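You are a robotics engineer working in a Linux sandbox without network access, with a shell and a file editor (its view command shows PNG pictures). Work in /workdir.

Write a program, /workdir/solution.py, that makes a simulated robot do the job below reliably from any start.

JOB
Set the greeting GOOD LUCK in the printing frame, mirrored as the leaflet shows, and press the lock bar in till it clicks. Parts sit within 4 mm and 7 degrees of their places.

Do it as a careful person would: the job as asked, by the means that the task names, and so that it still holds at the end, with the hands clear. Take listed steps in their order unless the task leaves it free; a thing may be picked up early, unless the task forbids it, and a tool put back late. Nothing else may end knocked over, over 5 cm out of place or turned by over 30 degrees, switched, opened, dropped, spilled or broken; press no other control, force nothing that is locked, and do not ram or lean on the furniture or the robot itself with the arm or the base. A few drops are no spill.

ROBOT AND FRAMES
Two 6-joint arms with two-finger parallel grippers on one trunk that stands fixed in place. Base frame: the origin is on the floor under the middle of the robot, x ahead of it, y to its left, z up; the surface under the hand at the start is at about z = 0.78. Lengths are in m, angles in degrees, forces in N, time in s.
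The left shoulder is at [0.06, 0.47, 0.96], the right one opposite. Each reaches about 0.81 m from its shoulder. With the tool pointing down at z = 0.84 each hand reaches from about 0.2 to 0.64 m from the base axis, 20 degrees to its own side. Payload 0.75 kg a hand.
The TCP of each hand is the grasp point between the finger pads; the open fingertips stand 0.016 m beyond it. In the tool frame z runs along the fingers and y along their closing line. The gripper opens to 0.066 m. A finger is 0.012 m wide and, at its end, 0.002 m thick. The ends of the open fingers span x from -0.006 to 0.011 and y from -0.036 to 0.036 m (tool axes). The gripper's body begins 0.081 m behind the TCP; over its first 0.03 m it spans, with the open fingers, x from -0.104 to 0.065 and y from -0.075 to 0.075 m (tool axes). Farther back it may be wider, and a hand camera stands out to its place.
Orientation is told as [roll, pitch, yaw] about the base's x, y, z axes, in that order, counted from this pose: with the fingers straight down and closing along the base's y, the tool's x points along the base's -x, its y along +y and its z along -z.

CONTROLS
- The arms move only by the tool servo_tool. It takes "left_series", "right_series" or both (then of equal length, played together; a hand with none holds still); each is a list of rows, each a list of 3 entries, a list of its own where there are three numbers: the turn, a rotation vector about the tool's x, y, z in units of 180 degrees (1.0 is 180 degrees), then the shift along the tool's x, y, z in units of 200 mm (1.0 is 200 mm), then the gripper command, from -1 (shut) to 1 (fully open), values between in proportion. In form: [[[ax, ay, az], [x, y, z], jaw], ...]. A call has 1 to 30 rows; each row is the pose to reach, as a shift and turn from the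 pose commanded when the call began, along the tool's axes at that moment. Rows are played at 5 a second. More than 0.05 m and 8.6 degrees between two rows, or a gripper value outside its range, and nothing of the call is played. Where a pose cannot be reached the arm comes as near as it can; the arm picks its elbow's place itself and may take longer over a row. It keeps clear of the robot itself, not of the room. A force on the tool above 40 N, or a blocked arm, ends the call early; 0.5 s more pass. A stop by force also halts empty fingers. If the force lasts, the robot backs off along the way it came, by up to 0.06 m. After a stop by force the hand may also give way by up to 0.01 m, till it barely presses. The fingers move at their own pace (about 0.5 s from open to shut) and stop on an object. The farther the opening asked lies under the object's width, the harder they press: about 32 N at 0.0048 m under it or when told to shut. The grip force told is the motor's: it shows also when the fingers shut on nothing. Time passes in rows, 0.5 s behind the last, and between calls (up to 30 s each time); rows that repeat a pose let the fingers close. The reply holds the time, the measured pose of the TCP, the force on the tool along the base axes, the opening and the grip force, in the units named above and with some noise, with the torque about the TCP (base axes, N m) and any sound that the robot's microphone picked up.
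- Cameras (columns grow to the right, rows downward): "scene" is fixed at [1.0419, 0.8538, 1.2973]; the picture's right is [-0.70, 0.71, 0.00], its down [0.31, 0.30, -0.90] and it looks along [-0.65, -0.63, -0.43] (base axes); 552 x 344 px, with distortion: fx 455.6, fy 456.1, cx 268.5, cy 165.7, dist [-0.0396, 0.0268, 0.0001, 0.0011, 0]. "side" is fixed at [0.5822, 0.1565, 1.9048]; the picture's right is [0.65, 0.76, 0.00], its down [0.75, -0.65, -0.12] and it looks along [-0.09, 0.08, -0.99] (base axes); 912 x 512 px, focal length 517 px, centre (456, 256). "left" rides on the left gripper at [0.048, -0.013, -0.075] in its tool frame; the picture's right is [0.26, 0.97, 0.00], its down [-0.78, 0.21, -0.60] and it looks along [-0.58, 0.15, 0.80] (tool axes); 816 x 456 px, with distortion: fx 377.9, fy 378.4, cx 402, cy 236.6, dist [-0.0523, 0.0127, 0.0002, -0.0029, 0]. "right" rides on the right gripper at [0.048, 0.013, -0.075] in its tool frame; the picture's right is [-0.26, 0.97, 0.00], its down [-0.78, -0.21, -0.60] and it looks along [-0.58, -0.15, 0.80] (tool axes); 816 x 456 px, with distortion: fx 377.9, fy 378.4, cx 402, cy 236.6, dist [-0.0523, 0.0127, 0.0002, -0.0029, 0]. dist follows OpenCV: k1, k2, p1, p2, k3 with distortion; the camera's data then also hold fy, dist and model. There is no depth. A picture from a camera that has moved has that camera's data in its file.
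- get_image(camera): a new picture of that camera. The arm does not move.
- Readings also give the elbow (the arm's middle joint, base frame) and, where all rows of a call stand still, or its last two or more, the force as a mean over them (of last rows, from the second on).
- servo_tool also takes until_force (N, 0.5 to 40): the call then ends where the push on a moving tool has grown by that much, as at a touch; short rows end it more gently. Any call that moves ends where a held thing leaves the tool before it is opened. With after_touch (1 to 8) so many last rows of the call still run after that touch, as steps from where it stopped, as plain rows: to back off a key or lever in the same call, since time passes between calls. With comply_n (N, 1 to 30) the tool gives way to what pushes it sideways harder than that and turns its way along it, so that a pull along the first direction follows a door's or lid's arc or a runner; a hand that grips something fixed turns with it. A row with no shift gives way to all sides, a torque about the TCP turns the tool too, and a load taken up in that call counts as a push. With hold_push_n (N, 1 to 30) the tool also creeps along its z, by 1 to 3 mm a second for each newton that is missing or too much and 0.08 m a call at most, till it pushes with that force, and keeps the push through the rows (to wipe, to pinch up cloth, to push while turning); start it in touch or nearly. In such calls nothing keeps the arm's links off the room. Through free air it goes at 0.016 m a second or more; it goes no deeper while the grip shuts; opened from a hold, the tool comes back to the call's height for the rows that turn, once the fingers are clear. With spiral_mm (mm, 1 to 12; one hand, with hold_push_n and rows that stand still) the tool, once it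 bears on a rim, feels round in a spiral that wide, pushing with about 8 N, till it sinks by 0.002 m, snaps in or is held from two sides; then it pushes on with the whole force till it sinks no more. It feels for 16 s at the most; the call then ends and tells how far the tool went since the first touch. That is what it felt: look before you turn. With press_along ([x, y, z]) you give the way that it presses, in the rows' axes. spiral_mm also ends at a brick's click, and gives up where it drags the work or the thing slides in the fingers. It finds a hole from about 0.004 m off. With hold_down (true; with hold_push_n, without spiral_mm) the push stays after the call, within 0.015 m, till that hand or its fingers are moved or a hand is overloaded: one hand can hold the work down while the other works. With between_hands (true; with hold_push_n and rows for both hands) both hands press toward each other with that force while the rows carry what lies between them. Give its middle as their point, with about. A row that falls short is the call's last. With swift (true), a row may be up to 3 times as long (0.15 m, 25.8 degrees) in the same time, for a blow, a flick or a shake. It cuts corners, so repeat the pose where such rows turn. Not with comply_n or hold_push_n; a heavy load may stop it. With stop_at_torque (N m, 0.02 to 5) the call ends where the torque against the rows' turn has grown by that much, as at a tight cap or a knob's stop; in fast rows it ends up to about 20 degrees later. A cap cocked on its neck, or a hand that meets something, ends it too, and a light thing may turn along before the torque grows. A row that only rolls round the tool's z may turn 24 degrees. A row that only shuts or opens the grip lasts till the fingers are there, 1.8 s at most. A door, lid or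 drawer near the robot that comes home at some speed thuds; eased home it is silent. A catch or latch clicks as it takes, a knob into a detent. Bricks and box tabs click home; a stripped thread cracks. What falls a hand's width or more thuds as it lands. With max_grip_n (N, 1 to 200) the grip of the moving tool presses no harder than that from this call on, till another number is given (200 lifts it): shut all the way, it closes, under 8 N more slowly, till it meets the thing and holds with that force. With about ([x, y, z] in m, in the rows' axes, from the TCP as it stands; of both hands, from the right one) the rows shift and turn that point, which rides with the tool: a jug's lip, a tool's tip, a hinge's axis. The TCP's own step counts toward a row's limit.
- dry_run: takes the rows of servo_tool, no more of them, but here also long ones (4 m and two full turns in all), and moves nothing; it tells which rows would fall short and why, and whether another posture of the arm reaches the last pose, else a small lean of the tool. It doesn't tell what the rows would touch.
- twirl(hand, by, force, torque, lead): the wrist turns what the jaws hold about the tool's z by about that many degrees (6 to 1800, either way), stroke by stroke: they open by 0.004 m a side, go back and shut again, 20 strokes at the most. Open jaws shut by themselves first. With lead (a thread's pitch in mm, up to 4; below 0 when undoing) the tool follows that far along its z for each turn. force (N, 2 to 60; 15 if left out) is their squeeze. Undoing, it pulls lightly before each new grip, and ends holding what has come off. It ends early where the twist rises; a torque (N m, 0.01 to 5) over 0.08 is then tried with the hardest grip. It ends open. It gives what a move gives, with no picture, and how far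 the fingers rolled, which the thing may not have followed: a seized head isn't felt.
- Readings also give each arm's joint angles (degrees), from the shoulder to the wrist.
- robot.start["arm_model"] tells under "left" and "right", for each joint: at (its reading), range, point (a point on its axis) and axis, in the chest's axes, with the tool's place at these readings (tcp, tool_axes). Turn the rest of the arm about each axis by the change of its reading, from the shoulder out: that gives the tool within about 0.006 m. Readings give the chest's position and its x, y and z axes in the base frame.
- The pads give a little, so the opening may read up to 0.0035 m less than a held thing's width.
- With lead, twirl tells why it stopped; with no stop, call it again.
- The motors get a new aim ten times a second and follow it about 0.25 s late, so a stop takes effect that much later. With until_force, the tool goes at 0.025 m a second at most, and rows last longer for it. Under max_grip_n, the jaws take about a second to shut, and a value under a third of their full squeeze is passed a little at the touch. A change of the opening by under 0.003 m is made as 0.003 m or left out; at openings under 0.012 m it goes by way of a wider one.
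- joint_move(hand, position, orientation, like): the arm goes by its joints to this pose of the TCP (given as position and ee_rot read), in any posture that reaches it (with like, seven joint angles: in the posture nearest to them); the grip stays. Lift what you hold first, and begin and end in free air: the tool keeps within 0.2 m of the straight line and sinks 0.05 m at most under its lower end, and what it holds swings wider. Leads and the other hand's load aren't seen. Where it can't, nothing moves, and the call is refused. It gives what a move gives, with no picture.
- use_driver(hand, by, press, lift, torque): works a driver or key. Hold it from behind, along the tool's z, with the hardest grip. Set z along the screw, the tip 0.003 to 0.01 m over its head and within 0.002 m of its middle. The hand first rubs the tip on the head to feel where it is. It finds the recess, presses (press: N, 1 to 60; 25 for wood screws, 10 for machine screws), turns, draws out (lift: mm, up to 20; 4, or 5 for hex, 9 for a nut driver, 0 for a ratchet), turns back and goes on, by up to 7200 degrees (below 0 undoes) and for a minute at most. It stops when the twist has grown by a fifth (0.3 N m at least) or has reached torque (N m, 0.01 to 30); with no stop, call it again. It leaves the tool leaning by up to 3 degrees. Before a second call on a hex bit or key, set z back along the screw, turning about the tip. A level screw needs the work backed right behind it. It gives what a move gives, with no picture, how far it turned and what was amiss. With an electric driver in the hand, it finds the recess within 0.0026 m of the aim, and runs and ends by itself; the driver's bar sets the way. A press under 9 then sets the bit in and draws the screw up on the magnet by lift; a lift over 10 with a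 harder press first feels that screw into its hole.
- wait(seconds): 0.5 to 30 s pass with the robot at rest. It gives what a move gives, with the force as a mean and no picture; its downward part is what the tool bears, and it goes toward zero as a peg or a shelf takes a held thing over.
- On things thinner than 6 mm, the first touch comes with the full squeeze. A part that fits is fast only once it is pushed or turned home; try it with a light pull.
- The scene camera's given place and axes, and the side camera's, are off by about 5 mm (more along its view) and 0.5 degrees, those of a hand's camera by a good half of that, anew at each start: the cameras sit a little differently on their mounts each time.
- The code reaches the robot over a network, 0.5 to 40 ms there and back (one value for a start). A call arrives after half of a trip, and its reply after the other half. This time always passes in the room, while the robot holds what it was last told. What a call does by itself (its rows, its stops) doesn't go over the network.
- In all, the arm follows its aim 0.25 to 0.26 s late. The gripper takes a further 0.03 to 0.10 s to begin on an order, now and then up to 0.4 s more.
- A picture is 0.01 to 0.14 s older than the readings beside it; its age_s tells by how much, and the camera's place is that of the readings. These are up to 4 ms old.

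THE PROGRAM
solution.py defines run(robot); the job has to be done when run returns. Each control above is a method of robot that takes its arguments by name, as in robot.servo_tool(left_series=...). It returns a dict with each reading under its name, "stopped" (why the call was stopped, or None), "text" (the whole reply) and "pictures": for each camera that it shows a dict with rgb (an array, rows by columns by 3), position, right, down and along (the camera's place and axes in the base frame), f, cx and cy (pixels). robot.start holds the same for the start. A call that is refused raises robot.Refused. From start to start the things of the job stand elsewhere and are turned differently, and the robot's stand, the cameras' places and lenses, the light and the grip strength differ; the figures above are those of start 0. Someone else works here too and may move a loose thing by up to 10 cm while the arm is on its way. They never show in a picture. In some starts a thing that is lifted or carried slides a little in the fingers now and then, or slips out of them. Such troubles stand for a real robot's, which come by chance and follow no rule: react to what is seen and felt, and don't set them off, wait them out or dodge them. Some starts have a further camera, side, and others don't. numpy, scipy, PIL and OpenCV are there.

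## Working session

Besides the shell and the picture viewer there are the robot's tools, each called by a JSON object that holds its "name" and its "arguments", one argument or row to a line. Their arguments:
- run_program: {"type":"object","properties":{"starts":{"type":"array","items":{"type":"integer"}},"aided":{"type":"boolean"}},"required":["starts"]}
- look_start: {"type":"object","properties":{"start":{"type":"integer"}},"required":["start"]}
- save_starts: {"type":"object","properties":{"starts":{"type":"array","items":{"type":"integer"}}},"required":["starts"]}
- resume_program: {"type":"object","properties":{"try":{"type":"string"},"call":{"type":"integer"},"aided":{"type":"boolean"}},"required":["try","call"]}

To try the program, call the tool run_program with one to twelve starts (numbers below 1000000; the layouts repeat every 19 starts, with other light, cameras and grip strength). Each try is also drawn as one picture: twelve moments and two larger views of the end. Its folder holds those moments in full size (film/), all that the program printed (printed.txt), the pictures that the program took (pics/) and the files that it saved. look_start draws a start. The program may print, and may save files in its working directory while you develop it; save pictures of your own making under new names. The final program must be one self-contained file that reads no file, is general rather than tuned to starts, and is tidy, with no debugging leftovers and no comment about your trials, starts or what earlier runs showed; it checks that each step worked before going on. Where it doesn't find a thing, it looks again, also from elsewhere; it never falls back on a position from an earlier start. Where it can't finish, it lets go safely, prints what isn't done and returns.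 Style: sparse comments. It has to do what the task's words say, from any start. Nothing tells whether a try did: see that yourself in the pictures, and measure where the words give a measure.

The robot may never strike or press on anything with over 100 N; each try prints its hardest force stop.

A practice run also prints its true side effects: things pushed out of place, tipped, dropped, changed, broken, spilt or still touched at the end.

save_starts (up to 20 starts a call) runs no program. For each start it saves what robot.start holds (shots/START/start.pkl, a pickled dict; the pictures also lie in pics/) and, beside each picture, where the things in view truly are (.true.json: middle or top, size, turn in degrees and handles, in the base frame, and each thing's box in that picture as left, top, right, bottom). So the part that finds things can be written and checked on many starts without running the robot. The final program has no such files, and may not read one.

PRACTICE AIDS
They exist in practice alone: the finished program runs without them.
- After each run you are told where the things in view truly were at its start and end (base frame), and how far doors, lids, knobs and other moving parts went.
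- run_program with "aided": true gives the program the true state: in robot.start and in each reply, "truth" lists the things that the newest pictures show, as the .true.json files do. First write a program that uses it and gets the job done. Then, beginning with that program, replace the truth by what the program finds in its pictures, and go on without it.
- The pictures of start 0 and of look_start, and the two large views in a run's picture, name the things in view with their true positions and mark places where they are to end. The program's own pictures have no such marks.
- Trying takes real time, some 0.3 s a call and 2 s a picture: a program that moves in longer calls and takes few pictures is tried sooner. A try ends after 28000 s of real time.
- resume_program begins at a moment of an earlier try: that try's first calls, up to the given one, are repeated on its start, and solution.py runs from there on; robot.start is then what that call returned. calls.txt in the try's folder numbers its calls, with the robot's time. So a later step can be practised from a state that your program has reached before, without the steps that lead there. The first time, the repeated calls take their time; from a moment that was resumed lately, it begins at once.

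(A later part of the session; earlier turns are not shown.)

```bash
cd /workdir && cat src/5_find.py
```

```text
# ---------------------------------------------------------------- finding things

class Chart:
    """The table seen from above, put together from several views."""

    def __init__(self, views, middle, size, cell):
        self.views, self.cell = views, cell
        self.shape = tuple(np.ceil(np.array(size) / cell / 8).astype(int) * 8)
        self.corner = np.array(middle[:2]) - (np.array(self.shape) - 1) * cell / 2
        self.places = self.corner + cell * np.moveaxis(np.indices(self.shape), 0, -1)

    def flatten(self, view, image, height):
        coarse = self.corner + self.cell * (8 * np.moveaxis(np.indices(np.array(self.shape) // 8 + 2), 0, -1) - 4.5)
        pixels = view.project(np.dstack([coarse, np.full(coarse.shape[:2], height)])).astype(np.float32)
        pixels = cv2.resize(pixels, None, fx=8, fy=8)[8:-8, 8:-8]
        return cv2.remap(image, pixels, None, cv2.INTER_LINEAR)

    def colours(self, height):
        """The logarithms of red, green and blue, as the median over the views."""
        layers = np.array([self.flatten(view, np.dstack([view.image, view.free]).astype(np.float32), height)
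                           for view in self.views])
        seen = layers[..., 3:] > 0.99
        ranked = np.sort(np.where(seen, layers[..., :3], 1), axis=0)
        return np.log(np.take_along_axis(ranked, np.maximum(seen.sum(0) - 1, 0)[None] // 2, 0)[0] + 0.03)

    def relief(self, floor):
        """How surely something stands above the board's height, and the height of its top."""
        details, heights = [], floor + np.arange(0, 60, 2.5) * MM
        for view in self.views:
            tone = cv2.GaussianBlur(np.log(view.image + 0.03), (0, 0), 1)
            tone -= cv2.blur(tone, (15, 15))
            tone /= np.sqrt(cv2.blur(dot(tone, tone), (9, 9)) + 0.04 ** 2)[..., None]
            details.append(np.dstack([tone, np.ones_like(tone[..., 0])])
                           * cv2.erode(view.free, np.ones((9, 9)))[..., None])
        agreement = []
        for height in heights:
            total = squares = 0
            for view, detail in zip(self.views, details):
                layer = self.flatten(view, detail, height)
                total, squares = total + layer, squares + layer * layer
            pairs = total * total - squares
            agreement.append(cv2.GaussianBlur(pairs[..., :3].sum(2) / np.maximum(pairs[..., 3], 4),
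                                              (0, 0), 5 * MM / self.cell))
        low, high = np.split(np.array(agreement), [6])
        return high.max(0) - low[:5].max(0), heights[6 + high.argmax(0)]

    def covered(self, bodies, margin):
        mask = np.zeros(self.shape, np.uint8)
        for body in bodies:
            for at, half in body.boxes():
                corners = (apply(at, grid(*[(-1, 1)] * 3) * (half + margin))[:, :2] - self.corner) / self.cell
                cv2.fillConvexPoly(mask, cv2.convexHull(np.round(corners[:, ::-1]).astype(np.int32)), 1)
        return mask > 0

    def peaks(self, score, count, apart):
        score, found = score.copy(), []
        for _ in range(count):
            cell = np.unravel_index(score.argmax(), self.shape)
            found.append(cell)
            score[length(self.places - self.places[cell]) < apart] = -np.inf
        return found

    def rectangles(self, score, size, rim, count, hollow=0, yaws=np.arange(0, 180, 3) * DEG):
        """Places and yaws of rectangles that score higher than the rim around them."""
        reach = int((length(np.array(size[:2])) / 2 + rim) / self.cell)
        offsets = self.cell * (np.moveaxis(np.indices((2 * reach + 1,) * 2), 0, -1) - reach)
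        results = []
        for yaw in yaws:
            outside = (np.abs(offsets @ about(Z, yaw)[:2, :2]) - np.array(size[:2]) / 2).max(-1)
            inside = (outside < 0) & (outside > -(hollow or 1))
            around = ~inside & (outside < rim)
            results.append(cv2.filter2D(score.astype(np.float32), -1, inside / inside.sum() - around / around.sum()))
        results = np.array(results)
        return [(self.places[cell], yaws[results[:, cell[0], cell[1]].argmax()])
                for cell in self.peaks(results.max(0), count, 25 * MM)]


def nearest_views(views, point, count=7):
    showing = [view for view in views if view.shows(view.project(point))]
    return sorted(showing, key=lambda view: length(origin(view.at) - point))[:count]


def edge_maps(view):
    """For eight directions, how near each pixel is to an edge across that direction."""
    if view.edge_maps is None:
        tone = cv2.GaussianBlur(np.sqrt(view.image + 0.01), (0, 0), 1)
        across, down = (cv2.Sobel(tone, -1, *order) / (5 * view.grain) for order in ((1, 0), (0, 1)))
        xx, xy, yy = dot(across, across), dot(across, down), dot(down, down)
        maps = []
        for angle in np.arange(8) * np.pi / 8:
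            swing = (xx - yy) / 2 * np.cos(2 * angle) + xy * np.sin(2 * angle)
            power = np.sqrt(np.abs((xx + yy) / 2 + swing)) - np.sqrt(np.abs((xx + yy) / 2 - swing))
            power = cv2.GaussianBlur(np.sqrt(np.clip((power - 0.5) / 5, 0, 1)), (0, 0), 1.2)
            maps.append(np.round((power - 0.3) * 100) * view.free)
        view.edge_maps = np.array(maps, np.int8)
    return view.edge_maps


def search(views, name, centre, turns, spread, others, tries=2):
    """The best fitting body of that name among the turns and nearby places, and its support."""
    shape = SHAPES[name]
    some = np.linspace(0, len(shape.points) - 1, 48 if name == 'block' else 110).astype(int)
    points, directions = (part[some] @ transposed(turns) for part in (shape.points, shape.directions))
    shifts = grid(*[np.linspace(-far, far, 1 + 2 * round(far / (2 * MM))) for far in spread])
    score = np.zeros((len(turns), len(shifts)))
    views = nearest_views(views, centre)
    for view in views:
        eye = (origin(view.at) - centre) @ turns
        facing = dot(shape.normals[some], (eye[:, None] - shape.points[some])[:, :, None]) > 0
        seen = np.where(shape.ridges[some], facing.any(-1), facing.all(-1))
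        pixels = view.project(centre + points)
        along = view.project(centre + points + directions * MM) - pixels
        bins = np.round(np.arctan2(along[..., 0], -along[..., 1]) * 8 / np.pi).astype(int) % 8
        maps = edge_maps(view)
        strides = np.array([1, maps.shape[2]])
        seen &= ((pixels >= 0) & (pixels < maps.shape[:0:-1])).all(-1)
        index = (bins * maps[0].size + np.round(pixels).astype(int) @ strides - 2 * maps.size * ~seen).astype(np.int32)
        moves = np.round(view.project(centre + shifts) - view.project(centre)).astype(np.int32) @ strides
        score += maps.take(index[:, None] + moves[:, None].astype(np.int32), mode='clip').sum(-1, dtype=np.int32)
    best = (None, 0)
    for _ in range(tries if views else 0):
        k, shift = np.unravel_index(score.argmax(), score.shape)
        score[length(rotvec(turns @ turns[k].T)) < 13 * DEG] = -np.inf
        body = Body(name, pose(turns[k], centre + shifts[shift]))
        refine(views, [body], others, (4, 3, 2, 2))
        share, count = support(views, body, others)
        best = max(best, (body, share * (count > 40)), key=lambda found: found[1])
    return best


def paint(views, body, points):
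    """The logarithm of the colour that most views see at these points of a body."""
    colours = [[np.zeros(3)]]
    for view in nearest_views(views, body.centre):
        pixels = view.project(apply(body.at, points))
        colours.append(sample(view.image, pixels[None])[0][view.shows(pixels)])
    return np.log(np.median(np.vstack(colours), 0) + 0.03)


def letter_patterns():
    """Every letter in four turns, each also slightly askew, at 2 px a millimetre."""
    names, patterns = [], []
    for letter, quarter, skew in itertools.product(LETTERS, range(4), (-8, 0, 8)):
        warp = cv2.getRotationMatrix2D((139.5, 139.5), -90 * quarter - skew, 1)
        image = cv2.warpAffine(draw_letter(letter).astype(np.float32), warp, (280, 280))
        image = cv2.resize(cv2.GaussianBlur(image, (0, 0), 6), (56, 56), interpolation=cv2.INTER_AREA)
        names.append((letter, (90 * quarter + skew) * DEG))
        patterns.append(image[6:-6, 6:-6].ravel() - image[6:-6, 6:-6].mean())
    return names, np.array(patterns)


PATTERN_NAMES, PATTERNS = letter_patterns()
FACES = np.array([AXES, about(X, np.pi / 2), about(X, -np.pi / 2), about(Y, np.pi / 2), about(Y, -np.pi / 2),
                  about(X, np.pi)])


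def read_face(views, body, face, others):
    """How well a letter matches one face of a block, that letter and the block's pose; None if unseen."""
    plane = body.at @ pose(face, face[:, 2] * (np.abs(face[:, 2]) @ body.half + RELIEF * (0.8 - (body.name == 'block') / 2)))
    points = apply(plane, np.c_[grid(*[(np.arange(56) - 27.5) * MM / 2] * 2)[:, ::-1], np.zeros(56 * 56)])
    total = weight = 0
    for view in views:
        sight = origin(view.at) - origin(plane)
        slant, pixels = unit(sight) @ plane[:3, 2], view.project(points)
        if slant > 0.3 and view.shows(pixels).mean() > 0.97 and not view.hidden(origin(plane)[None], others)[0]:
            colours = sample(view.image, pixels.reshape(56, 56, 2))
            share = slant ** 4 / length(sight) ** 2
            total = total + share * np.log((colours[..., 2] + 0.03) / (colours[..., 0] + 0.03))
            weight += share
    if not weight:
        return None
    windows = np.lib.stride_tricks.sliding_window_view(total / weight, (44, 44)).reshape(169, -1)
    windows = windows - windows.mean(1, keepdims=True)
    match = windows @ unit(PATTERNS).T / np.maximum(length(windows), 0.12 * 44)[:, None]
    place, best = np.unravel_index(match.argmax(), match.shape)
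    letter, angle = PATTERN_NAMES[best]
    shift = np.r_[(place % 13 - 6) * MM / 2, (place // 13 - 6) * MM / 2, -BLOCK_HEIGHT / 2 - 0.8 * RELIEF]
    return match.max(), letter, plane @ pose(about(Z, angle), shift)


def read_block(views, body, others):
    """The block as a letter if one of its faces shows one, else as it was."""
    others = [other for other in others if other is not body]
    readings = [read_face(views, body, face, others) for face in FACES]
    for match, letter, at in sorted(filter(None, readings), key=lambda reading: -reading[0])[:2]:
        for _ in range(2 if match > 0.55 else 0):
            block = Body(letter, at)
            near = nearest_views(views, block.centre)
            refine(near, [block], others, (4, 3, 2, 2))
            match, letter, at = read_face(views, block, AXES, others) or (0, letter, at)
            if (match > 0.75 and letter == block.name and support(near, block, others)[0] > 0.55
                    and abs(at[:3, 1] @ block.at[:3, 1]) > 0.9):
                return block
    return body


def turn_to_letter(views, block, others):
    """Points the z of an unread block at the face from which something dark stands out."""
    scores, spots = [], grid(np.linspace(-0.8, 0.8, 9), np.linspace(-0.85, 0.85, 9), [1])
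    views = nearest_views(views, block.centre, 5)
    for face in FACES:
        darks = []
        for view, out in itertools.product(views, (-MM, 0.3 * MM, 1.6 * MM)):
            points = apply(block.at, spots @ face.T * block.half + face[:, 2] * (out + 0.6 * MM))
            pixels = view.project(points)
            seen = view.shows(pixels) & ~view.hidden(points + block.at[:3, :3] @ face[:, 2] * (1.3 * MM - out),
                                                     {block, *others})
            red, _, blue = np.log(sample(view.image, pixels[None])[0][seen] + 0.03).T
            darks.append(np.sort(blue - 2 * red)[-5:].mean() if seen.sum() >= 5 else np.nan)
        darks = np.reshape(darks, (-1, 3))
        darks = np.nanmax(darks[~np.isnan(darks).all(1)], 1)
        scores.append(np.median(darks) if len(darks) else np.nan)
    return np.array(scores)


def leaning(angles, directions):
    return np.array([AXES] + [turn(angle * DEG * about(Z, way * DEG)[:, 0])
                              for angle in angles for way in range(0, 360, 360 // directions)])


def find_board(views):
    chart = Chart(views, (0.42, 0), (0.6, 1.1), 3 * MM)
    colours = chart.colours(TABLE_HEIGHT + BOARD[2])
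    green = np.clip(colours[..., 1] - colours[..., 0], -0.1, 0.25)
    (place, yaw), = chart.rectangles(green, BOARD, 20 * MM, 1, yaws=np.arange(-30, 30, 1.5) * DEG)
    board = Body('board', pose(about(Z, yaw), np.r_[place, TABLE_HEIGHT + BOARD[2] / 2]),
                 np.r_[10 * MM, 10 * MM, 2 * MM, 0.02 * DEG, 0.02 * DEG, 3 * DEG])
    refine(views, [board], reaches=(8, 5, 3, 2))
    return board if support(views, board, [])[0] > 0.5 else None


def find_leaflet(views, board):
    """The white sheet that stands beyond the board's left end."""
    steps = grid(np.arange(-150, -40, 3) * MM, np.arange(255, 360, 3) * MM, np.arange(-9, 10, 1.5) * DEG)
    poses = pose(about(Z, steps[:, 2]) @ about(Y, -LEAFLET_SLOPE),
                 board.centre + np.c_[steps[:, :2], np.full(len(steps), 2 * MM - BOARD[2] / 2)])
    along = np.linspace(5, 150, 14)[:, None] * MM
    points, inward = np.vstack([1.6 * along * X, along * Y]), np.repeat([Y, X], len(along), 0) * 3 * MM
    score = np.zeros(len(poses))
    for view in views:
        inside, outside = (view.project(apply(poses, points + side * inward)) for side in (1, -1))
        blue = np.log(cv2.blur(view.image[..., 2], (3, 3)) + 0.03)
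        score += (np.clip(sample(blue, inside) - sample(blue, outside), -0.2, 0.2)
                  * view.shows(inside) * view.shows(outside)).sum(1)
    leaflet = Body('leaflet', poses[score.argmax()], np.r_[4 * MM, 4 * MM, MM, 0.1 * DEG, 0.3 * DEG, 2 * DEG])
    refine(views, [leaflet], reaches=(6, 4, 3, 2))
    share, count = support(views, leaflet, [])
    return leaflet if share > 0.6 and count > 30 else None


def find_frame(chart, raised, tops, others):
    for place, yaw in chart.rectangles(np.clip(raised, 0, 0.4), FRAME + 6 * MM, 10 * MM, 2, hollow=18 * MM):
        ring = (np.abs(length(chart.places - place) - 55 * MM) < 15 * MM) & (raised > 0.1)
        if ring.sum() > 100:
            turns = leaning((5, 10), 8)[:, None] @ about(Z, yaw + np.arange(-2, 3, 2) * DEG)
            frame, share = search(chart.views, 'frame', np.r_[place, np.median(tops[ring]) - POCKET[2]],
                                  turns.reshape(-1, 3, 3), [4 * MM] * 3, others, 1)
            if share > 0.3:
                stripe = np.outer(np.arange(-30, 31, 5), X) * MM + [0, 49 * MM, POCKET[2]]
                sides = [Body('frame', frame.at @ pose(about(Z, k * np.pi / 2))) for k in range(4)]
                frame = max(sides, key=lambda side: paint(chart.views, side, stripe) @ [1, -1, 0])
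                near = nearest_views(chart.views, frame.centre)
                refine(near, [frame], others, (6, 4, 3, 2))
                if support(near, frame, others)[0] > 0.55:
                    return frame
    return None


def find_bar(name, chart, colours, raised, floor, others):
    taken = chart.covered([other for other in others if other.name != 'board'], 3 * MM)
    if name == 'spacer':
        cue, rolls = np.clip(colours[..., 0] - colours[..., 1], 0.1, 0.6), np.arange(-30, 31, 15)
    else:
        cue, rolls = colours.min(2) + np.minimum(colours[..., 2] - colours[..., 0], 0), np.arange(-105, 106, 15)
    found = (None, 0.5)
    for score in (cue, np.clip(raised, 0, 0.4)):
        score = np.where(taken, np.median(score), score)
        for place, yaw in chart.rectangles(score, (90 * MM, 14 * MM), 12 * MM, 3):
            angles = grid(rolls, np.arange(-15, 16, 5), np.arange(-2, 3, 2) + yaw / DEG)
            bar, share = search(chart.views, name, np.r_[place, floor + 14 * MM],
                                Rotation.from_euler('xyz', angles, degrees=True).as_matrix(),
                                [6 * MM, 6 * MM, 10 * MM], others)
            if share > found[1] and has_its_colour(chart.views, bar):
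                found = (bar, share)
            if found[1] > 0.7:
                return found[0]
    return found[0]


def has_its_colour(views, body):
    along = np.outer(np.linspace(-1, 1, 9), X)
    if body.name == 'lock':
        knob = paint(views, body, along * 10 * MM + Z * 13 * MM)
        ends = paint(views, body, along[[0, 1, -2, -1]] * 40 * MM)
        return knob[0] - knob[2] > ends[0] - ends[2] + 0.25 and ends[0] - ends[2] < 0.3
    red, green, blue = paint(views, body, along * 0.8 * body.half)
    return red - green > 0.12 if body.name == 'spacer' else red - blue > 0.1


def find_block(views, centre, others):
    best = (None, 0.45)
    flat = about(Z, np.arange(0, 90, 7.5) * DEG)
    for turns in (flat, (leaning((15, 30), 12)[1:, None] @ flat).reshape(-1, 3, 3)):
        block, share = search(views, 'block', centre, turns, [8 * MM, 8 * MM, 6 * MM], others)
        if share > 0.25:
            letter = read_block(views, block, others)
            if letter is not block:
                return letter
            if share > best[1] and has_its_colour(views, block):
                best = (block, share)
    return best[0]


def find_things(views, middle, size, known, wanted):
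    """The wanted frame and bars, and all blocks, that stand in this area and are not known."""
    floor = next(body for body in known if body.name == 'board').centre[2] - BOARD[2] / 2
    chart, found = Chart(views, middle, size, 1.5 * MM), []
    raised, tops = chart.relief(floor)
    colours = chart.colours(floor + 22 * MM)
    for name in ('frame', 'spacer', 'lock'):
        if name in wanted:
            body = (find_frame(chart, raised, tops, known + found) if name == 'frame'
                    else find_bar(name, chart, colours, raised, floor, known + found))
            found += [body] if body else []
    wooden = cv2.dilate(cv2.blur(colours[..., 0] - colours[..., 2], (9, 9)), np.ones((5, 5))) > 0.1
    for cell in chart.peaks(raised * wooden * ~chart.covered(
            [body for body in known + found if body.name != 'board'], 5 * MM), 22, 20 * MM):
        things = [body for body in known + found if body.name != 'board']
        if raised[cell] > 0.05 and not chart.covered(things, 4 * MM)[cell]:
            block = find_block(views, np.r_[chart.places[cell], tops[cell] - 12 * MM], known + found)
            if block and block.centre[2] > floor + 7 * MM and all(
                    box_distance(block.centre, *box) > 6 * MM for body in things for box in body.boxes()):
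                found.append(block)
    return found
```

```bash
cd /workdir && cat src/6_plan.py src/7_job.py
```

```text
# ---------------------------------------------------------------- planning

HOVER = 32 * MM
JAW_PLAY = 8 * MM
MOVE_COST = 3.0
HALF_TURN = pose(about(Z, np.pi))


def pack():
    """The parts in the leaflet's order, each with its place in the frame."""
    slots, top = [], POCKET[1] / 2
    for row in (ROWS[0], ['spacer'], ROWS[1], ['lock']):
        right = POCKET[0] / 2
        for name in row:
            half = SHAPES[name].half
            slots.append((name, np.array([(right - half[0]) * (len(row) > 1), top - half[1], half[2]])))
            right -= 2 * half[0]
        top -= 2 * half[1]
    return slots


SLOTS = pack()


def slot_poses(slot):
    name, place = SLOTS[slot]
    return pose(place=place) @ np.array([np.eye(4), HALF_TURN][:1 + (name in ('O', 'spacer', 'lock'))])


def grasps(body):
    """Hand poses in the body's frame, and for each the width between the fingers."""
    if body.name == 'frame':
        holds = [(axis, side * axis * (FRAME + POCKET) / 4 + along * np.cross(Z, axis) + 4 * MM * Z,
                  axis @ (FRAME - POCKET) / 2) for axis in (X, Y) for side in (-1, 1) for along in (-0.025, 0, 0.025)]
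    elif body.name == 'lock':
        holds = [(Y, 9 * MM * Z, KNOB[1]), (X, 11.5 * MM * Z, KNOB[0]), (Z, KNOB[2] / 2 * Z, LOCK[2] + KNOB[2])]
    elif body.name == 'spacer':
        holds = [(Y, 0 * Z, SPACER[1]), (Z, 0 * Z, SPACER[2])]
    else:
        holds = [(axis, 2.5 * MM * Z, 2 * body.half @ axis) for axis in (X, Y)]
        holds.append((Z, RELIEF / 2 * Z, BLOCK_HEIGHT + RELIEF))
    hands, widths = [], []
    for (axis, point, width), side in itertools.product(holds, (-1, 1)):
        across = np.roll(axis, 1)
        level = np.c_[across, side * axis, np.cross(across, side * axis)]
        turned = pose(about(axis, np.arange(0, 360, 7.5) * DEG) @ level, point)
        points, radii = hand_balls(width + JAW_PLAY)
        turned = turned[clearance(apply(turned, points), radii, body.boxes(np.eye(4))) > 1.2 * MM]
        hands.append(turned)
        widths += [width] * len(turned)
    return np.concatenate(hands), np.array(widths)


def effort(arm, hands, openings, boxes, hover=HOVER):
    """What it costs to bring the hand down to these poses; infinite where it can't be done."""
    shape = hands.shape[:-2]
    hands, openings = hands.reshape(-1, 4, 4), np.broadcast_to(openings, shape).ravel()
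    cost, lean = np.full(len(hands), np.inf), np.arccos(np.clip(-hands[:, 2, 2], -1, 1))
    some = np.flatnonzero(lean < 56 * DEG)
    if len(some):
        leeway = np.minimum(*(arm.leeway(arm.joints(shifted(hands[some], up * Z))) for up in (0, hover)))
        some, leeway = some[leeway > 2 * DEG], leeway[leeway > 2 * DEG]
        for first in range(0, len(some), 1000):
            batch = some[first:first + 1000]
            gap = arm.room(hands[batch], openings[batch], boxes)
            cost[batch] = np.where(gap > 1.2 * MM, (lean[batch] / (45 * DEG)) ** 2 + 2 * np.exp(-gap / (2.5 * MM))
                                   + 1.5 * np.exp(-leeway[first:first + 1000] / (7 * DEG)), np.inf)
    return cost.reshape(shape)


def free_poses(body, board, boxes, rests):
    """Poses in which the body could stand on the board, clear of the boxes."""
    reach = BOARD[:2] / 2 - 30 * MM
    places = apply(board.at, grid(np.linspace(-reach[0], reach[0], 17), np.linspace(-reach[1], reach[1], 45),
                                  [BOARD[2] / 2]))
    score = clearance(places[:, None] + 8 * MM * Z, 0, boxes, 55 * MM) - 0.02 * length(places - board.centre)
    spots = []
    while len(spots) < 16 and score.max() > 18 * MM:
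        spots.append(places[score.argmax()])
        score[length(places - spots[-1]) < 50 * MM] = 0
    turns = (about(Z, np.arange(0, 360, 22.5) * DEG)[:, None] @ rests).reshape(-1, 3, 3)
    lift = -(turns[:, 2] @ body.hull.T).min(1)
    poses = pose(turns, np.reshape(spots, (-1, 1, 3)) + lift[:, None] * Z).reshape(-1, 4, 4)
    hulls = apply(poses, body.hull)
    inside = (np.abs(apply(inverse(board.at), hulls))[..., :2] < BOARD[:2] / 2 - 8 * MM).all((1, 2))
    return poses[inside & (clearance(hulls, 0, boxes) > 10 * MM)]


def first_move(costs, goals):
    """The first of the cheapest pick-and-place moves that lead from pose 0 to a goal.

    The costs are by arm, pose and grasp; the goals follow pose 0.
    Gives the cost of all the moves, and the first one's arm, grasp and end pose.
    """
    rest = np.where(np.arange(1, costs.shape[1]) <= goals, 0, np.inf)
    for _ in range(3):
        carry = (costs[:, 1:] + rest[:, None]).min(1) + MOVE_COST
        rest = np.minimum(rest, (costs[:, 1:] + carry[:, None]).min((0, 2)))
    totals = costs[:, 0] + carry
    arm, grasp = np.unravel_index(totals.argmin(), totals.shape)
    return totals.min(), arm, grasp, 1 + (costs[arm, 1:, grasp] + rest).argmin()

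# ---------------------------------------------------------------- the job

TABLE = (pose(place=(0.6, 0, TABLE_HEIGHT - 0.05)), np.array([0.42, 1, 0.05]))
SHIFTS = grid(*[np.arange(-4, 5) * MM] * 2, np.arange(-3, 4, 1.5) * MM, [0], [0], [0])
MOVES = grid(*[np.arange(-6, 7) * MM] * 2, [-MM, 0, MM], [0], [0], np.arange(-12, 13, 3) * DEG)
SLIPS = grid(np.arange(-5, 6) * MM, [0], np.arange(-4, 7) * MM, [0], np.arange(-15, 16, 3) * DEG, [0])
JOGGED = np.r_[[MM] * 3, [1.5 * DEG] * 3]


class Lost(Trouble):
    """Something is not where it was thought to be."""

    def __init__(self, message, place):
        super().__init__(message)
        self.place = place


class Workshop:
    """The arms, what is known about the things, and the looks that keep this up to date."""

    def __init__(self, robot):
        self.robot = robot
        self.arms = [Arm(robot, name) for name in ('left', 'right')]
        self.bodies, self.clutter = [], []
        self.leaflet = (pose(place=(0.5, 0.45, 0.9)), np.array([0.22, 0.29, 0.15]))
        self.active = None

    def find(self, name):
        return next((body for body in self.bodies if body.name == name), None)

    def boxes(self, *without):
        return [TABLE, self.leaflet, *self.clutter,
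                *(box for body in self.bodies if body not in without for box in body.boxes())]

    def contents(self):
        frame = self.find('frame')
        return [body for body in self.bodies if frame and body is not frame and body.name != 'board'
                and all(body is not arm.load for arm in self.arms)
                and (np.abs(origin(inverse(frame.at) @ body.at)) < [*POCKET[:2] / 2, 0.05]).all()]

    def park(self, arm):
        arm.drift = np.eye(4)
        arm.travel(pose(DOWN, (0.2, 0.4 * arm.side, 1.08)), self.boxes())

    def travel(self, arm, goal):
        if self.active not in (None, arm):
            self.park(self.active)
        self.active, arm.drift = arm, np.eye(4)
        arm.travel(goal, self.boxes(arm.load), arm.load and apply(arm.held, arm.load.hull))

    def photo(self, arm):
        return View(arm, self.robot.get_image(camera=arm.name)['pictures'][arm.name])

    def tour(self, stops):
        views = []
        for arm, spot, eye, roll in stops:
            hand = arm.viewpoint(spot, eye, self.boxes(), roll * DEG * arm.side)
            if hand is not None:
                arm.jaw = FULL_OPENING
                self.travel(arm, hand)
                views.append(self.photo(arm))
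        return views

    def survey(self):
        """Calibrates both arms and their cameras on the table, and finds the things."""
        for arm in self.arms:
            arm.jump(arm.q - np.array([0, 14, 0, 0, 0, 0]) * DEG)
        self.park(self.arms[1])
        views = []
        for arm in self.arms:
            side = np.array([1, arm.side, 1])
            views += self.tour((arm, side * (*spot, TABLE_HEIGHT), side * eye, roll) for spot, eye, roll in (
                ((0.38, 0.15), (0.3, 0.22, 1.18), -120), ((0.4, 0), (0.36, 0.05, 1.16), -40),
                ((0.38, -0.1), (0.22, 0.02, 1.16), 40), ((0.42, 0.12), (0.4, 0.1, 1.18), 140)))
            find_fingers(arm, [view for view in views if view.arm is arm])
        calibrate(views, match_features(views))
        board = find_board(views)
        if board is None:
            raise Trouble('the board is not to be seen')
        self.bodies = [board]
        self.note_leaflet(views)
        for arm in self.arms[::-1]:
            spots = [board.centre + [x, y * arm.side, 0.01] for x, y in (
                (0.15, 0), (0.15, 0.12), (0.15, 0.24), (0.05, 0.26), (0.05, 0.13), (0.04, 0.01),
                (-0.08, 0.01), (-0.08, 0.13), (-0.08, 0.26))]
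            views += self.tour((arm, spot, spot + [-0.03, 0, 0.24], roll) for spot, roll in
                               zip(spots, (150, 110, 150, 100, 140, 80, 20, -40, -100)))
        pairs = match_features(views)
        calibrate(views, pairs)
        board.expected = shifted(board.at, (TABLE_HEIGHT + BOARD[2] / 2 - board.centre[2]) * Z)
        board.doubt[2] = 0.3 * MM
        refine(views, [board], [], (8, 5, 3, 2, 2), True, self.arms, pairs)
        board.expect(board.at, FIXED)
        self.note_leaflet(views)
        self.take_stock(views, board.centre + 0.02 * X, (0.4, 0.68))

    def note_leaflet(self, views):
        board = self.find('board')
        sheet = find_leaflet(views, board)
        if sheet:
            self.leaflet = (sheet.boxes()[0][0], LEAFLET / 2 + 8 * MM)
        else:
            self.leaflet = (pose(about(Y, -LEAFLET_SLOPE), board.centre + [-0.005, 0.5, 0.13]), np.array([0.18, 0.235, 0.05]))

    def take_stock(self, views, middle, size):
        for body in self.bodies[1:]:
            if (np.abs(body.centre - middle)[:2] < np.array(size) / 2).all():
                near = nearest_views(views, body.centre)
                body.expect(body.at, LOOSE)
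                refine(near, [body], self.bodies, (6, 4, 3, 2))
                if body.name == 'block' or support(near, body, self.bodies)[0] < 0.6:
                    self.bodies.remove(body)
        self.bodies += find_things(views, middle, size, self.bodies,
                                   [name for name in ('frame', 'spacer', 'lock') if not self.find(name)])
        for body in self.bodies[1:]:
            body.expect(body.at, SEEN)

    def scan(self, middle, radius):
        """Looks at an area from several sides and finds the things in it anew."""
        arm = min(self.arms, key=lambda arm: length(arm.shoulder - middle))
        ways = about(Z, arm.side * (np.arange(5) * 72 - 150) * DEG)[:, :, 0]
        middle = np.r_[middle[:2], TABLE_HEIGHT + 0.02]
        views = self.tour((arm, middle + way * radius / 3, middle + way * max(radius / 2, 0.06) + (0.17 + radius / 2) * Z, roll)
                          for way, roll in zip(ways, (-120, -60, 0, 60, 120)))
        self.take_stock(views, middle, (2 * radius, 2 * radius))

    def look(self, arm, sought=None):
        """Corrects the poses of the hand, of what it holds and of the things near it."""
        view, load = self.photo(arm), arm.load
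        if load:
            load.at = arm.hand() @ arm.held
        frame, contents = self.find('frame'), self.contents()
        inside = {body: inverse(frame.at) @ body.at for body in contents}
        near = [body for body in self.bodies if body is not load
                and length(body.centre - origin(arm.hand())) < 0.13 + length(body.half)]
        view.at = shifted(view.at, -best_step([view], near, self.bodies, SHIFTS, 0 * Z)[:3])
        if sought:
            sought.expect(sought.at, JOGGED * 3)
            sought.at = nudged(sought.at, best_step([view], [sought], self.bodies, MOVES, sought.centre))
        refine([view], near, self.bodies, (5, 3, 2, 2), cameras=True)
        arm.drift = view.at @ inverse(arm.camera(view.q))
        shares = {body: support([view], body, self.bodies) for body in near}
        for body, (share, count) in shares.items():
            if body.name == 'board':
                body.at = body.expected
            elif share > 0.5 and count > 25:
                body.expect(body.at, JOGGED if body is frame or body in contents else SEEN)
                inside.pop(body, None)
            else:
                body.at = body.expected
        for body, local in inside.items():
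            body.expect(frame.at @ local, JOGGED)
        if sought and not (shares[sought][0] > 0.5 and shares[sought][1] > 25):
            raise Lost(f'the {sought.name} is not where it was', sought.centre)
        if load:
            self.check_hold(arm, view)
        return view

    def check_hold(self, arm, view):
        hand, load = arm.hand(), arm.load
        load.expect(hand @ arm.held, HELD, axes(hand))
        slips = (SLIPS.reshape(-1, 2, 3) @ axes(hand).T).reshape(-1, 6)
        load.at = nudged(load.at, best_step([view], [load], self.bodies, slips, load.centre))
        refine([view], [load], self.bodies, (5, 3, 2, 2))
        if support([view], load, self.bodies)[0] < 0.45:
            raise Trouble(f'the {load.name} has slipped in the fingers')
        arm.held = inverse(hand) @ load.at


class Job(Workshop):
    """Moves the parts into the frame."""

    def stages(self, body, level, avoid=()):
        """Free poses on the board: none, upright ones, those on the side that it lies on, on any side."""
        if level == 0:
            return np.zeros((0, 4, 4))
        sides = sorted(transposed(FACES[1:3 if body.name in ('lock', 'spacer') else 5]),
                       key=lambda side: -side[2] @ body.at[2, :3])
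        things = [*self.boxes(body, self.find('board'))[1:], *avoid]
        return free_poses(body, self.find('board'), things, np.array([AXES, *sides][:(1, 2, 5)[level - 1]]))

    def plan(self, body, slot=None, avoid=()):
        """The next move on the way to the slot or, with no slot, to stand upright on the board."""
        hands, widths = grasps(body)
        frame, best = self.find('frame'), (np.inf,)
        goals = self.stages(body, 1, avoid) if slot is None else frame.at @ slot_poses(slot)
        costs = self.costs(body, body.at[None], hands, widths)
        costs = np.concatenate([costs, self.costs(body, goals, hands, widths) if slot is None
                                else self.slot_costs(slot, frame.at, hands, widths)], 1)
        for level in (0, 2, 3) if slot is None else range(4):
            stages = self.stages(body, level, avoid)
            found = first_move(np.concatenate([costs, self.costs(body, stages, hands, widths)], 1), len(goals))
            if found[0] < best[0]:
                best = (*found, np.concatenate([body.at[None], goals, stages]))
            if best[0] < (level + 2) * MOVE_COST + 1 or np.isinf(costs[:, 0]).all():
                break
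        if len(best) == 1:
            return None
        _, arm, grasp, end, poses = best
        return self.arms[arm], hands[grasp], widths[grasp], poses[end], slot is not None and end <= len(goals)

    def costs(self, body, poses, hands, widths):
        return np.array([effort(arm, poses[:, None] @ hands, widths + JAW_PLAY, self.boxes(body)) for arm in self.arms])

    def slot_costs(self, slot, frame_at, hands, widths):
        pitch = np.arccos(np.clip(-hands[:, 2, 2], -1, 1))
        fits = (np.abs(hands[:, 1, 1]) > 0.99) & (pitch < 31 * DEG)
        poses = shifted(frame_at @ slot_poses(slot), 5 * MM * Z)[:, None] @ hands
        return np.array([effort(arm, poses, widths + JAW_PLAY, [TABLE, self.leaflet]) for arm in self.arms]
                        ) + np.where(fits, (pitch / (30 * DEG)) ** 2, np.inf)

    def pick(self, arm, body, grasp, width):
        arm.jaw = FULL_OPENING
        self.travel(arm, shifted(body.at @ grasp, HOVER * Z))
        self.look(arm, body)
        goal = body.at @ grasp
        if np.isinf(effort(arm, goal, width + JAW_PLAY - 2 * MM, self.boxes(body), 0)):
            raise Trouble(f'the {body.name} is not free for that grasp')
        arm.jaw = width + JAW_PLAY
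        arm.settle(shifted(goal, 18 * MM * Z), 1.5 * MM)
        arm.settle(goal, 1 * MM)
        arm.grip(0)
        if not width - 6 * MM < arm.opening < width + 2.5 * MM:
            raise Lost(f'the grasp of the {body.name} failed', body.centre)
        offset = origin(inverse(arm.hand()) @ goal)
        arm.load, arm.held = body, shifted(inverse(grasp), offset * [1, 0, 1])

    def rise(self, arm, height=HOVER):
        arm.line(shifted(arm.hand(), height * Z), 10 * MM)

    def release(self, arm, opening):
        if arm.load:
            arm.load.expect(arm.hand() @ arm.held, LOOSE)
        arm.load = None
        arm.grip(opening)

    def put(self, arm, goal, width):
        body = arm.load
        self.travel(arm, shifted(goal @ inverse(arm.held), HOVER * Z))
        self.look(arm)
        arm.settle(shifted(goal @ inverse(arm.held), 8 * MM * Z), 1.5 * MM)
        arm.settle(shifted(goal @ inverse(arm.held), 0.5 * MM * Z), 1.2 * MM, 2)
        self.release(arm, width + JAW_PLAY)
        self.rise(arm)
        if body.name == 'block':
            self.scan(body.centre, 40 * MM)
        else:
            arm.grip(FULL_OPENING)
            self.look(arm, body)

    def seated(self):
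        """For each slot, the part that sits in it."""
        frame, result = self.find('frame'), [None] * len(SLOTS)
        for body, (slot, (name, place)) in itertools.product(self.contents(), enumerate(SLOTS)):
            error = np.abs(step_between(slot_poses(slot), inverse(frame.at) @ body.at))
            limit = np.r_[4 * MM, 4 * MM, 2 * MM, [5 * DEG] * 3]
            if name == 'spacer':
                limit[1], limit[5] = 14 * MM, 8 * DEG
            elif name == 'lock':
                limit[2:5] = 8 * MM, 12 * DEG, 8 * DEG
            if body.name == name and (error < limit).all(1).any():
                result[slot] = body
        return result

    def entry(self, slot):
        """Where a part comes down beside its neighbours, and where it then passes the rim."""
        frame, (name, home) = self.find('frame'), SLOTS[slot]
        half = SHAPES[name].half[:2]
        wall = POCKET[:2] / 2 - half
        low, high, backed = np.full(2, -np.inf), wall.copy(), np.zeros(2, bool)
        for body, (_, place) in zip(self.seated(), SLOTS):
            if body:
                points = apply(inverse(frame.at) @ body.at, body.hull)
                k = int(abs(place[1] - home[1]) > 5 * MM)
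                points = points[np.abs(points[:, 1 - k] - home[1 - k]) < half[1 - k] + 10 * MM]
                if len(points) and place[k] > home[k]:
                    high[k], backed[k] = min(high[k], points[:, k].min() - half[k]), True
                elif len(points):
                    low[k] = max(low[k], points[:, k].max() + half[k])
        gap = np.array([2.5, 10.5 if name == 'spacer' else 2.5]) * MM
        above = np.maximum(high - gap, (low + high) / 2)
        tight = above < MM - wall
        return above, np.where(tight, home[:2] + 0.3 * MM * backed, above), tight.any()

    def insert(self, arm, slot, goal, width):
        body, frame, (name, home) = arm.load, self.find('frame'), SLOTS[slot]
        turned = axes(inverse(frame.at) @ goal)

        def hand(place, height):
            return frame.at @ pose(turned, np.r_[place[:2], home[2] + height]) @ inverse(arm.held)

        def lowest(place):
            solid = [box for other in (frame, *self.contents()) for box in other.boxes()]
            heights = np.arange(0.3, 12, 0.5) * MM
            free = arm.room(np.array([hand(place, height) for height in heights]), width + 4 * MM, solid) > 0.7 * MM
            return heights[np.argmax(free | (heights > 7 * MM))]

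        high, rim = BLOCK_HEIGHT + RELIEF + 3 * MM, POCKET[2] + 2.5 * MM
        self.travel(arm, hand(self.entry(slot)[0], high + 10 * MM))
        self.look(arm, frame)
        above, below, tight = self.entry(slot)
        arm.settle(hand(above, high), 1 * MM)
        arm.settle(hand(above, rim), 0.8 * MM)
        for _ in range(3):
            if tight:
                self.look(arm)
                arm.settle(hand(below, rim), 0.4 * MM, 4)
            depth = lowest(below if name == 'spacer' else home)
            arm.line(hand(below, depth), 3 * MM, learn=True)
            self.look(arm)
            if apply(inverse(frame.at) @ body.at, body.hull * [1, 1, 0] - home[2] * Z)[:, 2].max() < min(depth + 3 * MM, 9.5 * MM):
                break
            arm.settle(hand(below, rim), 0.8 * MM)
            tight = True
        else:
            raise Trouble(f'the {name} does not enter the frame')
        if name != 'spacer':
            arm.settle(hand(home + 0.4 * MM * np.array([name != 'lock', 1, 0]), depth), 0.8 * MM, 2)
        self.release(arm, width + 4 * MM)
        self.rise(arm)
        arm.grip(FULL_OPENING)
        body.at = shifted(body.at, frame.at[:3, 2] * (home[2] - (inverse(frame.at) @ body.at)[2, 3]) * (name != 'lock'))
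        self.look(arm, body)

    def close_up(self, spacer):
        """Straddles the first row and the spacer, and draws them together."""
        frame, span = self.find('frame'), BLOCK_DEPTH + SPACER[1]
        angles = grid((6, 3, 0), np.arange(-30, 31, 7.5), (0, 180)) * DEG
        turns = about(X, angles[:, 0]) @ about(Y, angles[:, 1]) @ about(Z, angles[:, 2]) @ DOWN
        height = POCKET[2] + 1.8 * MM + 5 * MM * np.abs(np.sin(angles[:, 1])) - span / 2 * np.sin(angles[:, 0])
        hands = frame.at @ pose(turns, (POCKET[1] - span) / 2 * Y + height[:, None] * Z)
        boxes = self.boxes(frame, *self.contents())
        costs = np.array([effort(arm, hands, FULL_OPENING, boxes) + (arm is not self.active) - 10 * angles[:, 0]
                          + 0.2 * np.abs(arm.joints(hands)[:, 5] - arm.q[5]) for arm in self.arms])
        if np.isinf(costs.min()):
            return
        which, best = np.unravel_index(costs.argmin(), costs.shape)
        arm, local = self.arms[which], inverse(frame.at) @ hands[best]
        arm.jaw = FULL_OPENING
        self.travel(arm, shifted(hands[best], HOVER * Z))
        self.look(arm, frame)
        arm.settle(frame.at @ shifted(local, 18 * MM * Z - MM * Y), 1 * MM)
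        arm.settle(frame.at @ shifted(local, -MM * Y), 0.8 * MM)
        arm.grip(span + 8 * MM)
        arm.settle(frame.at @ local, 0.6 * MM, 2)
        arm.grip(span - 0.5 * MM)
        arm.grip(span + 8 * MM)
        self.rise(arm)
        arm.grip(FULL_OPENING)
        turned = axes(min(frame.at @ slot_poses(len(ROWS[0])), key=lambda at: -at[:3, 0] @ spacer.at[:3, 0]))
        spacer.at = pose(turned, apply(frame.at, SLOTS[len(ROWS[0])][1][None])[0])
        self.look(arm, spacer)

    def move(self, body, slot=None, avoid=()):
        step = self.plan(body, slot, avoid)
        if step is None:
            raise Trouble(f'there is no way to move the {body.name}')
        arm, grasp, width, goal, arrives = step
        self.pick(arm, body, grasp, width)
        self.rise(arm)
        if arrives:
            self.insert(arm, slot, goal, width)
            if body.name == 'spacer':
                self.close_up(body)
        else:
            self.put(arm, goal, width)

    def step(self):
        """Does the next thing that is to be done; True when nothing is left."""
        seated = self.seated()
        if all(seated):
            return True
        slot = seated.index(None)
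        name = SLOTS[slot][0]
        parts = [body for body in self.bodies if body.name == name and body not in seated]
        if not parts:
            raise Trouble(f'the {name} is not to be seen')
        self.move(parts[0], slot)
        return False


def run(robot):
    job = Job(robot)
    job.survey()
    while not job.step():
        pass
```

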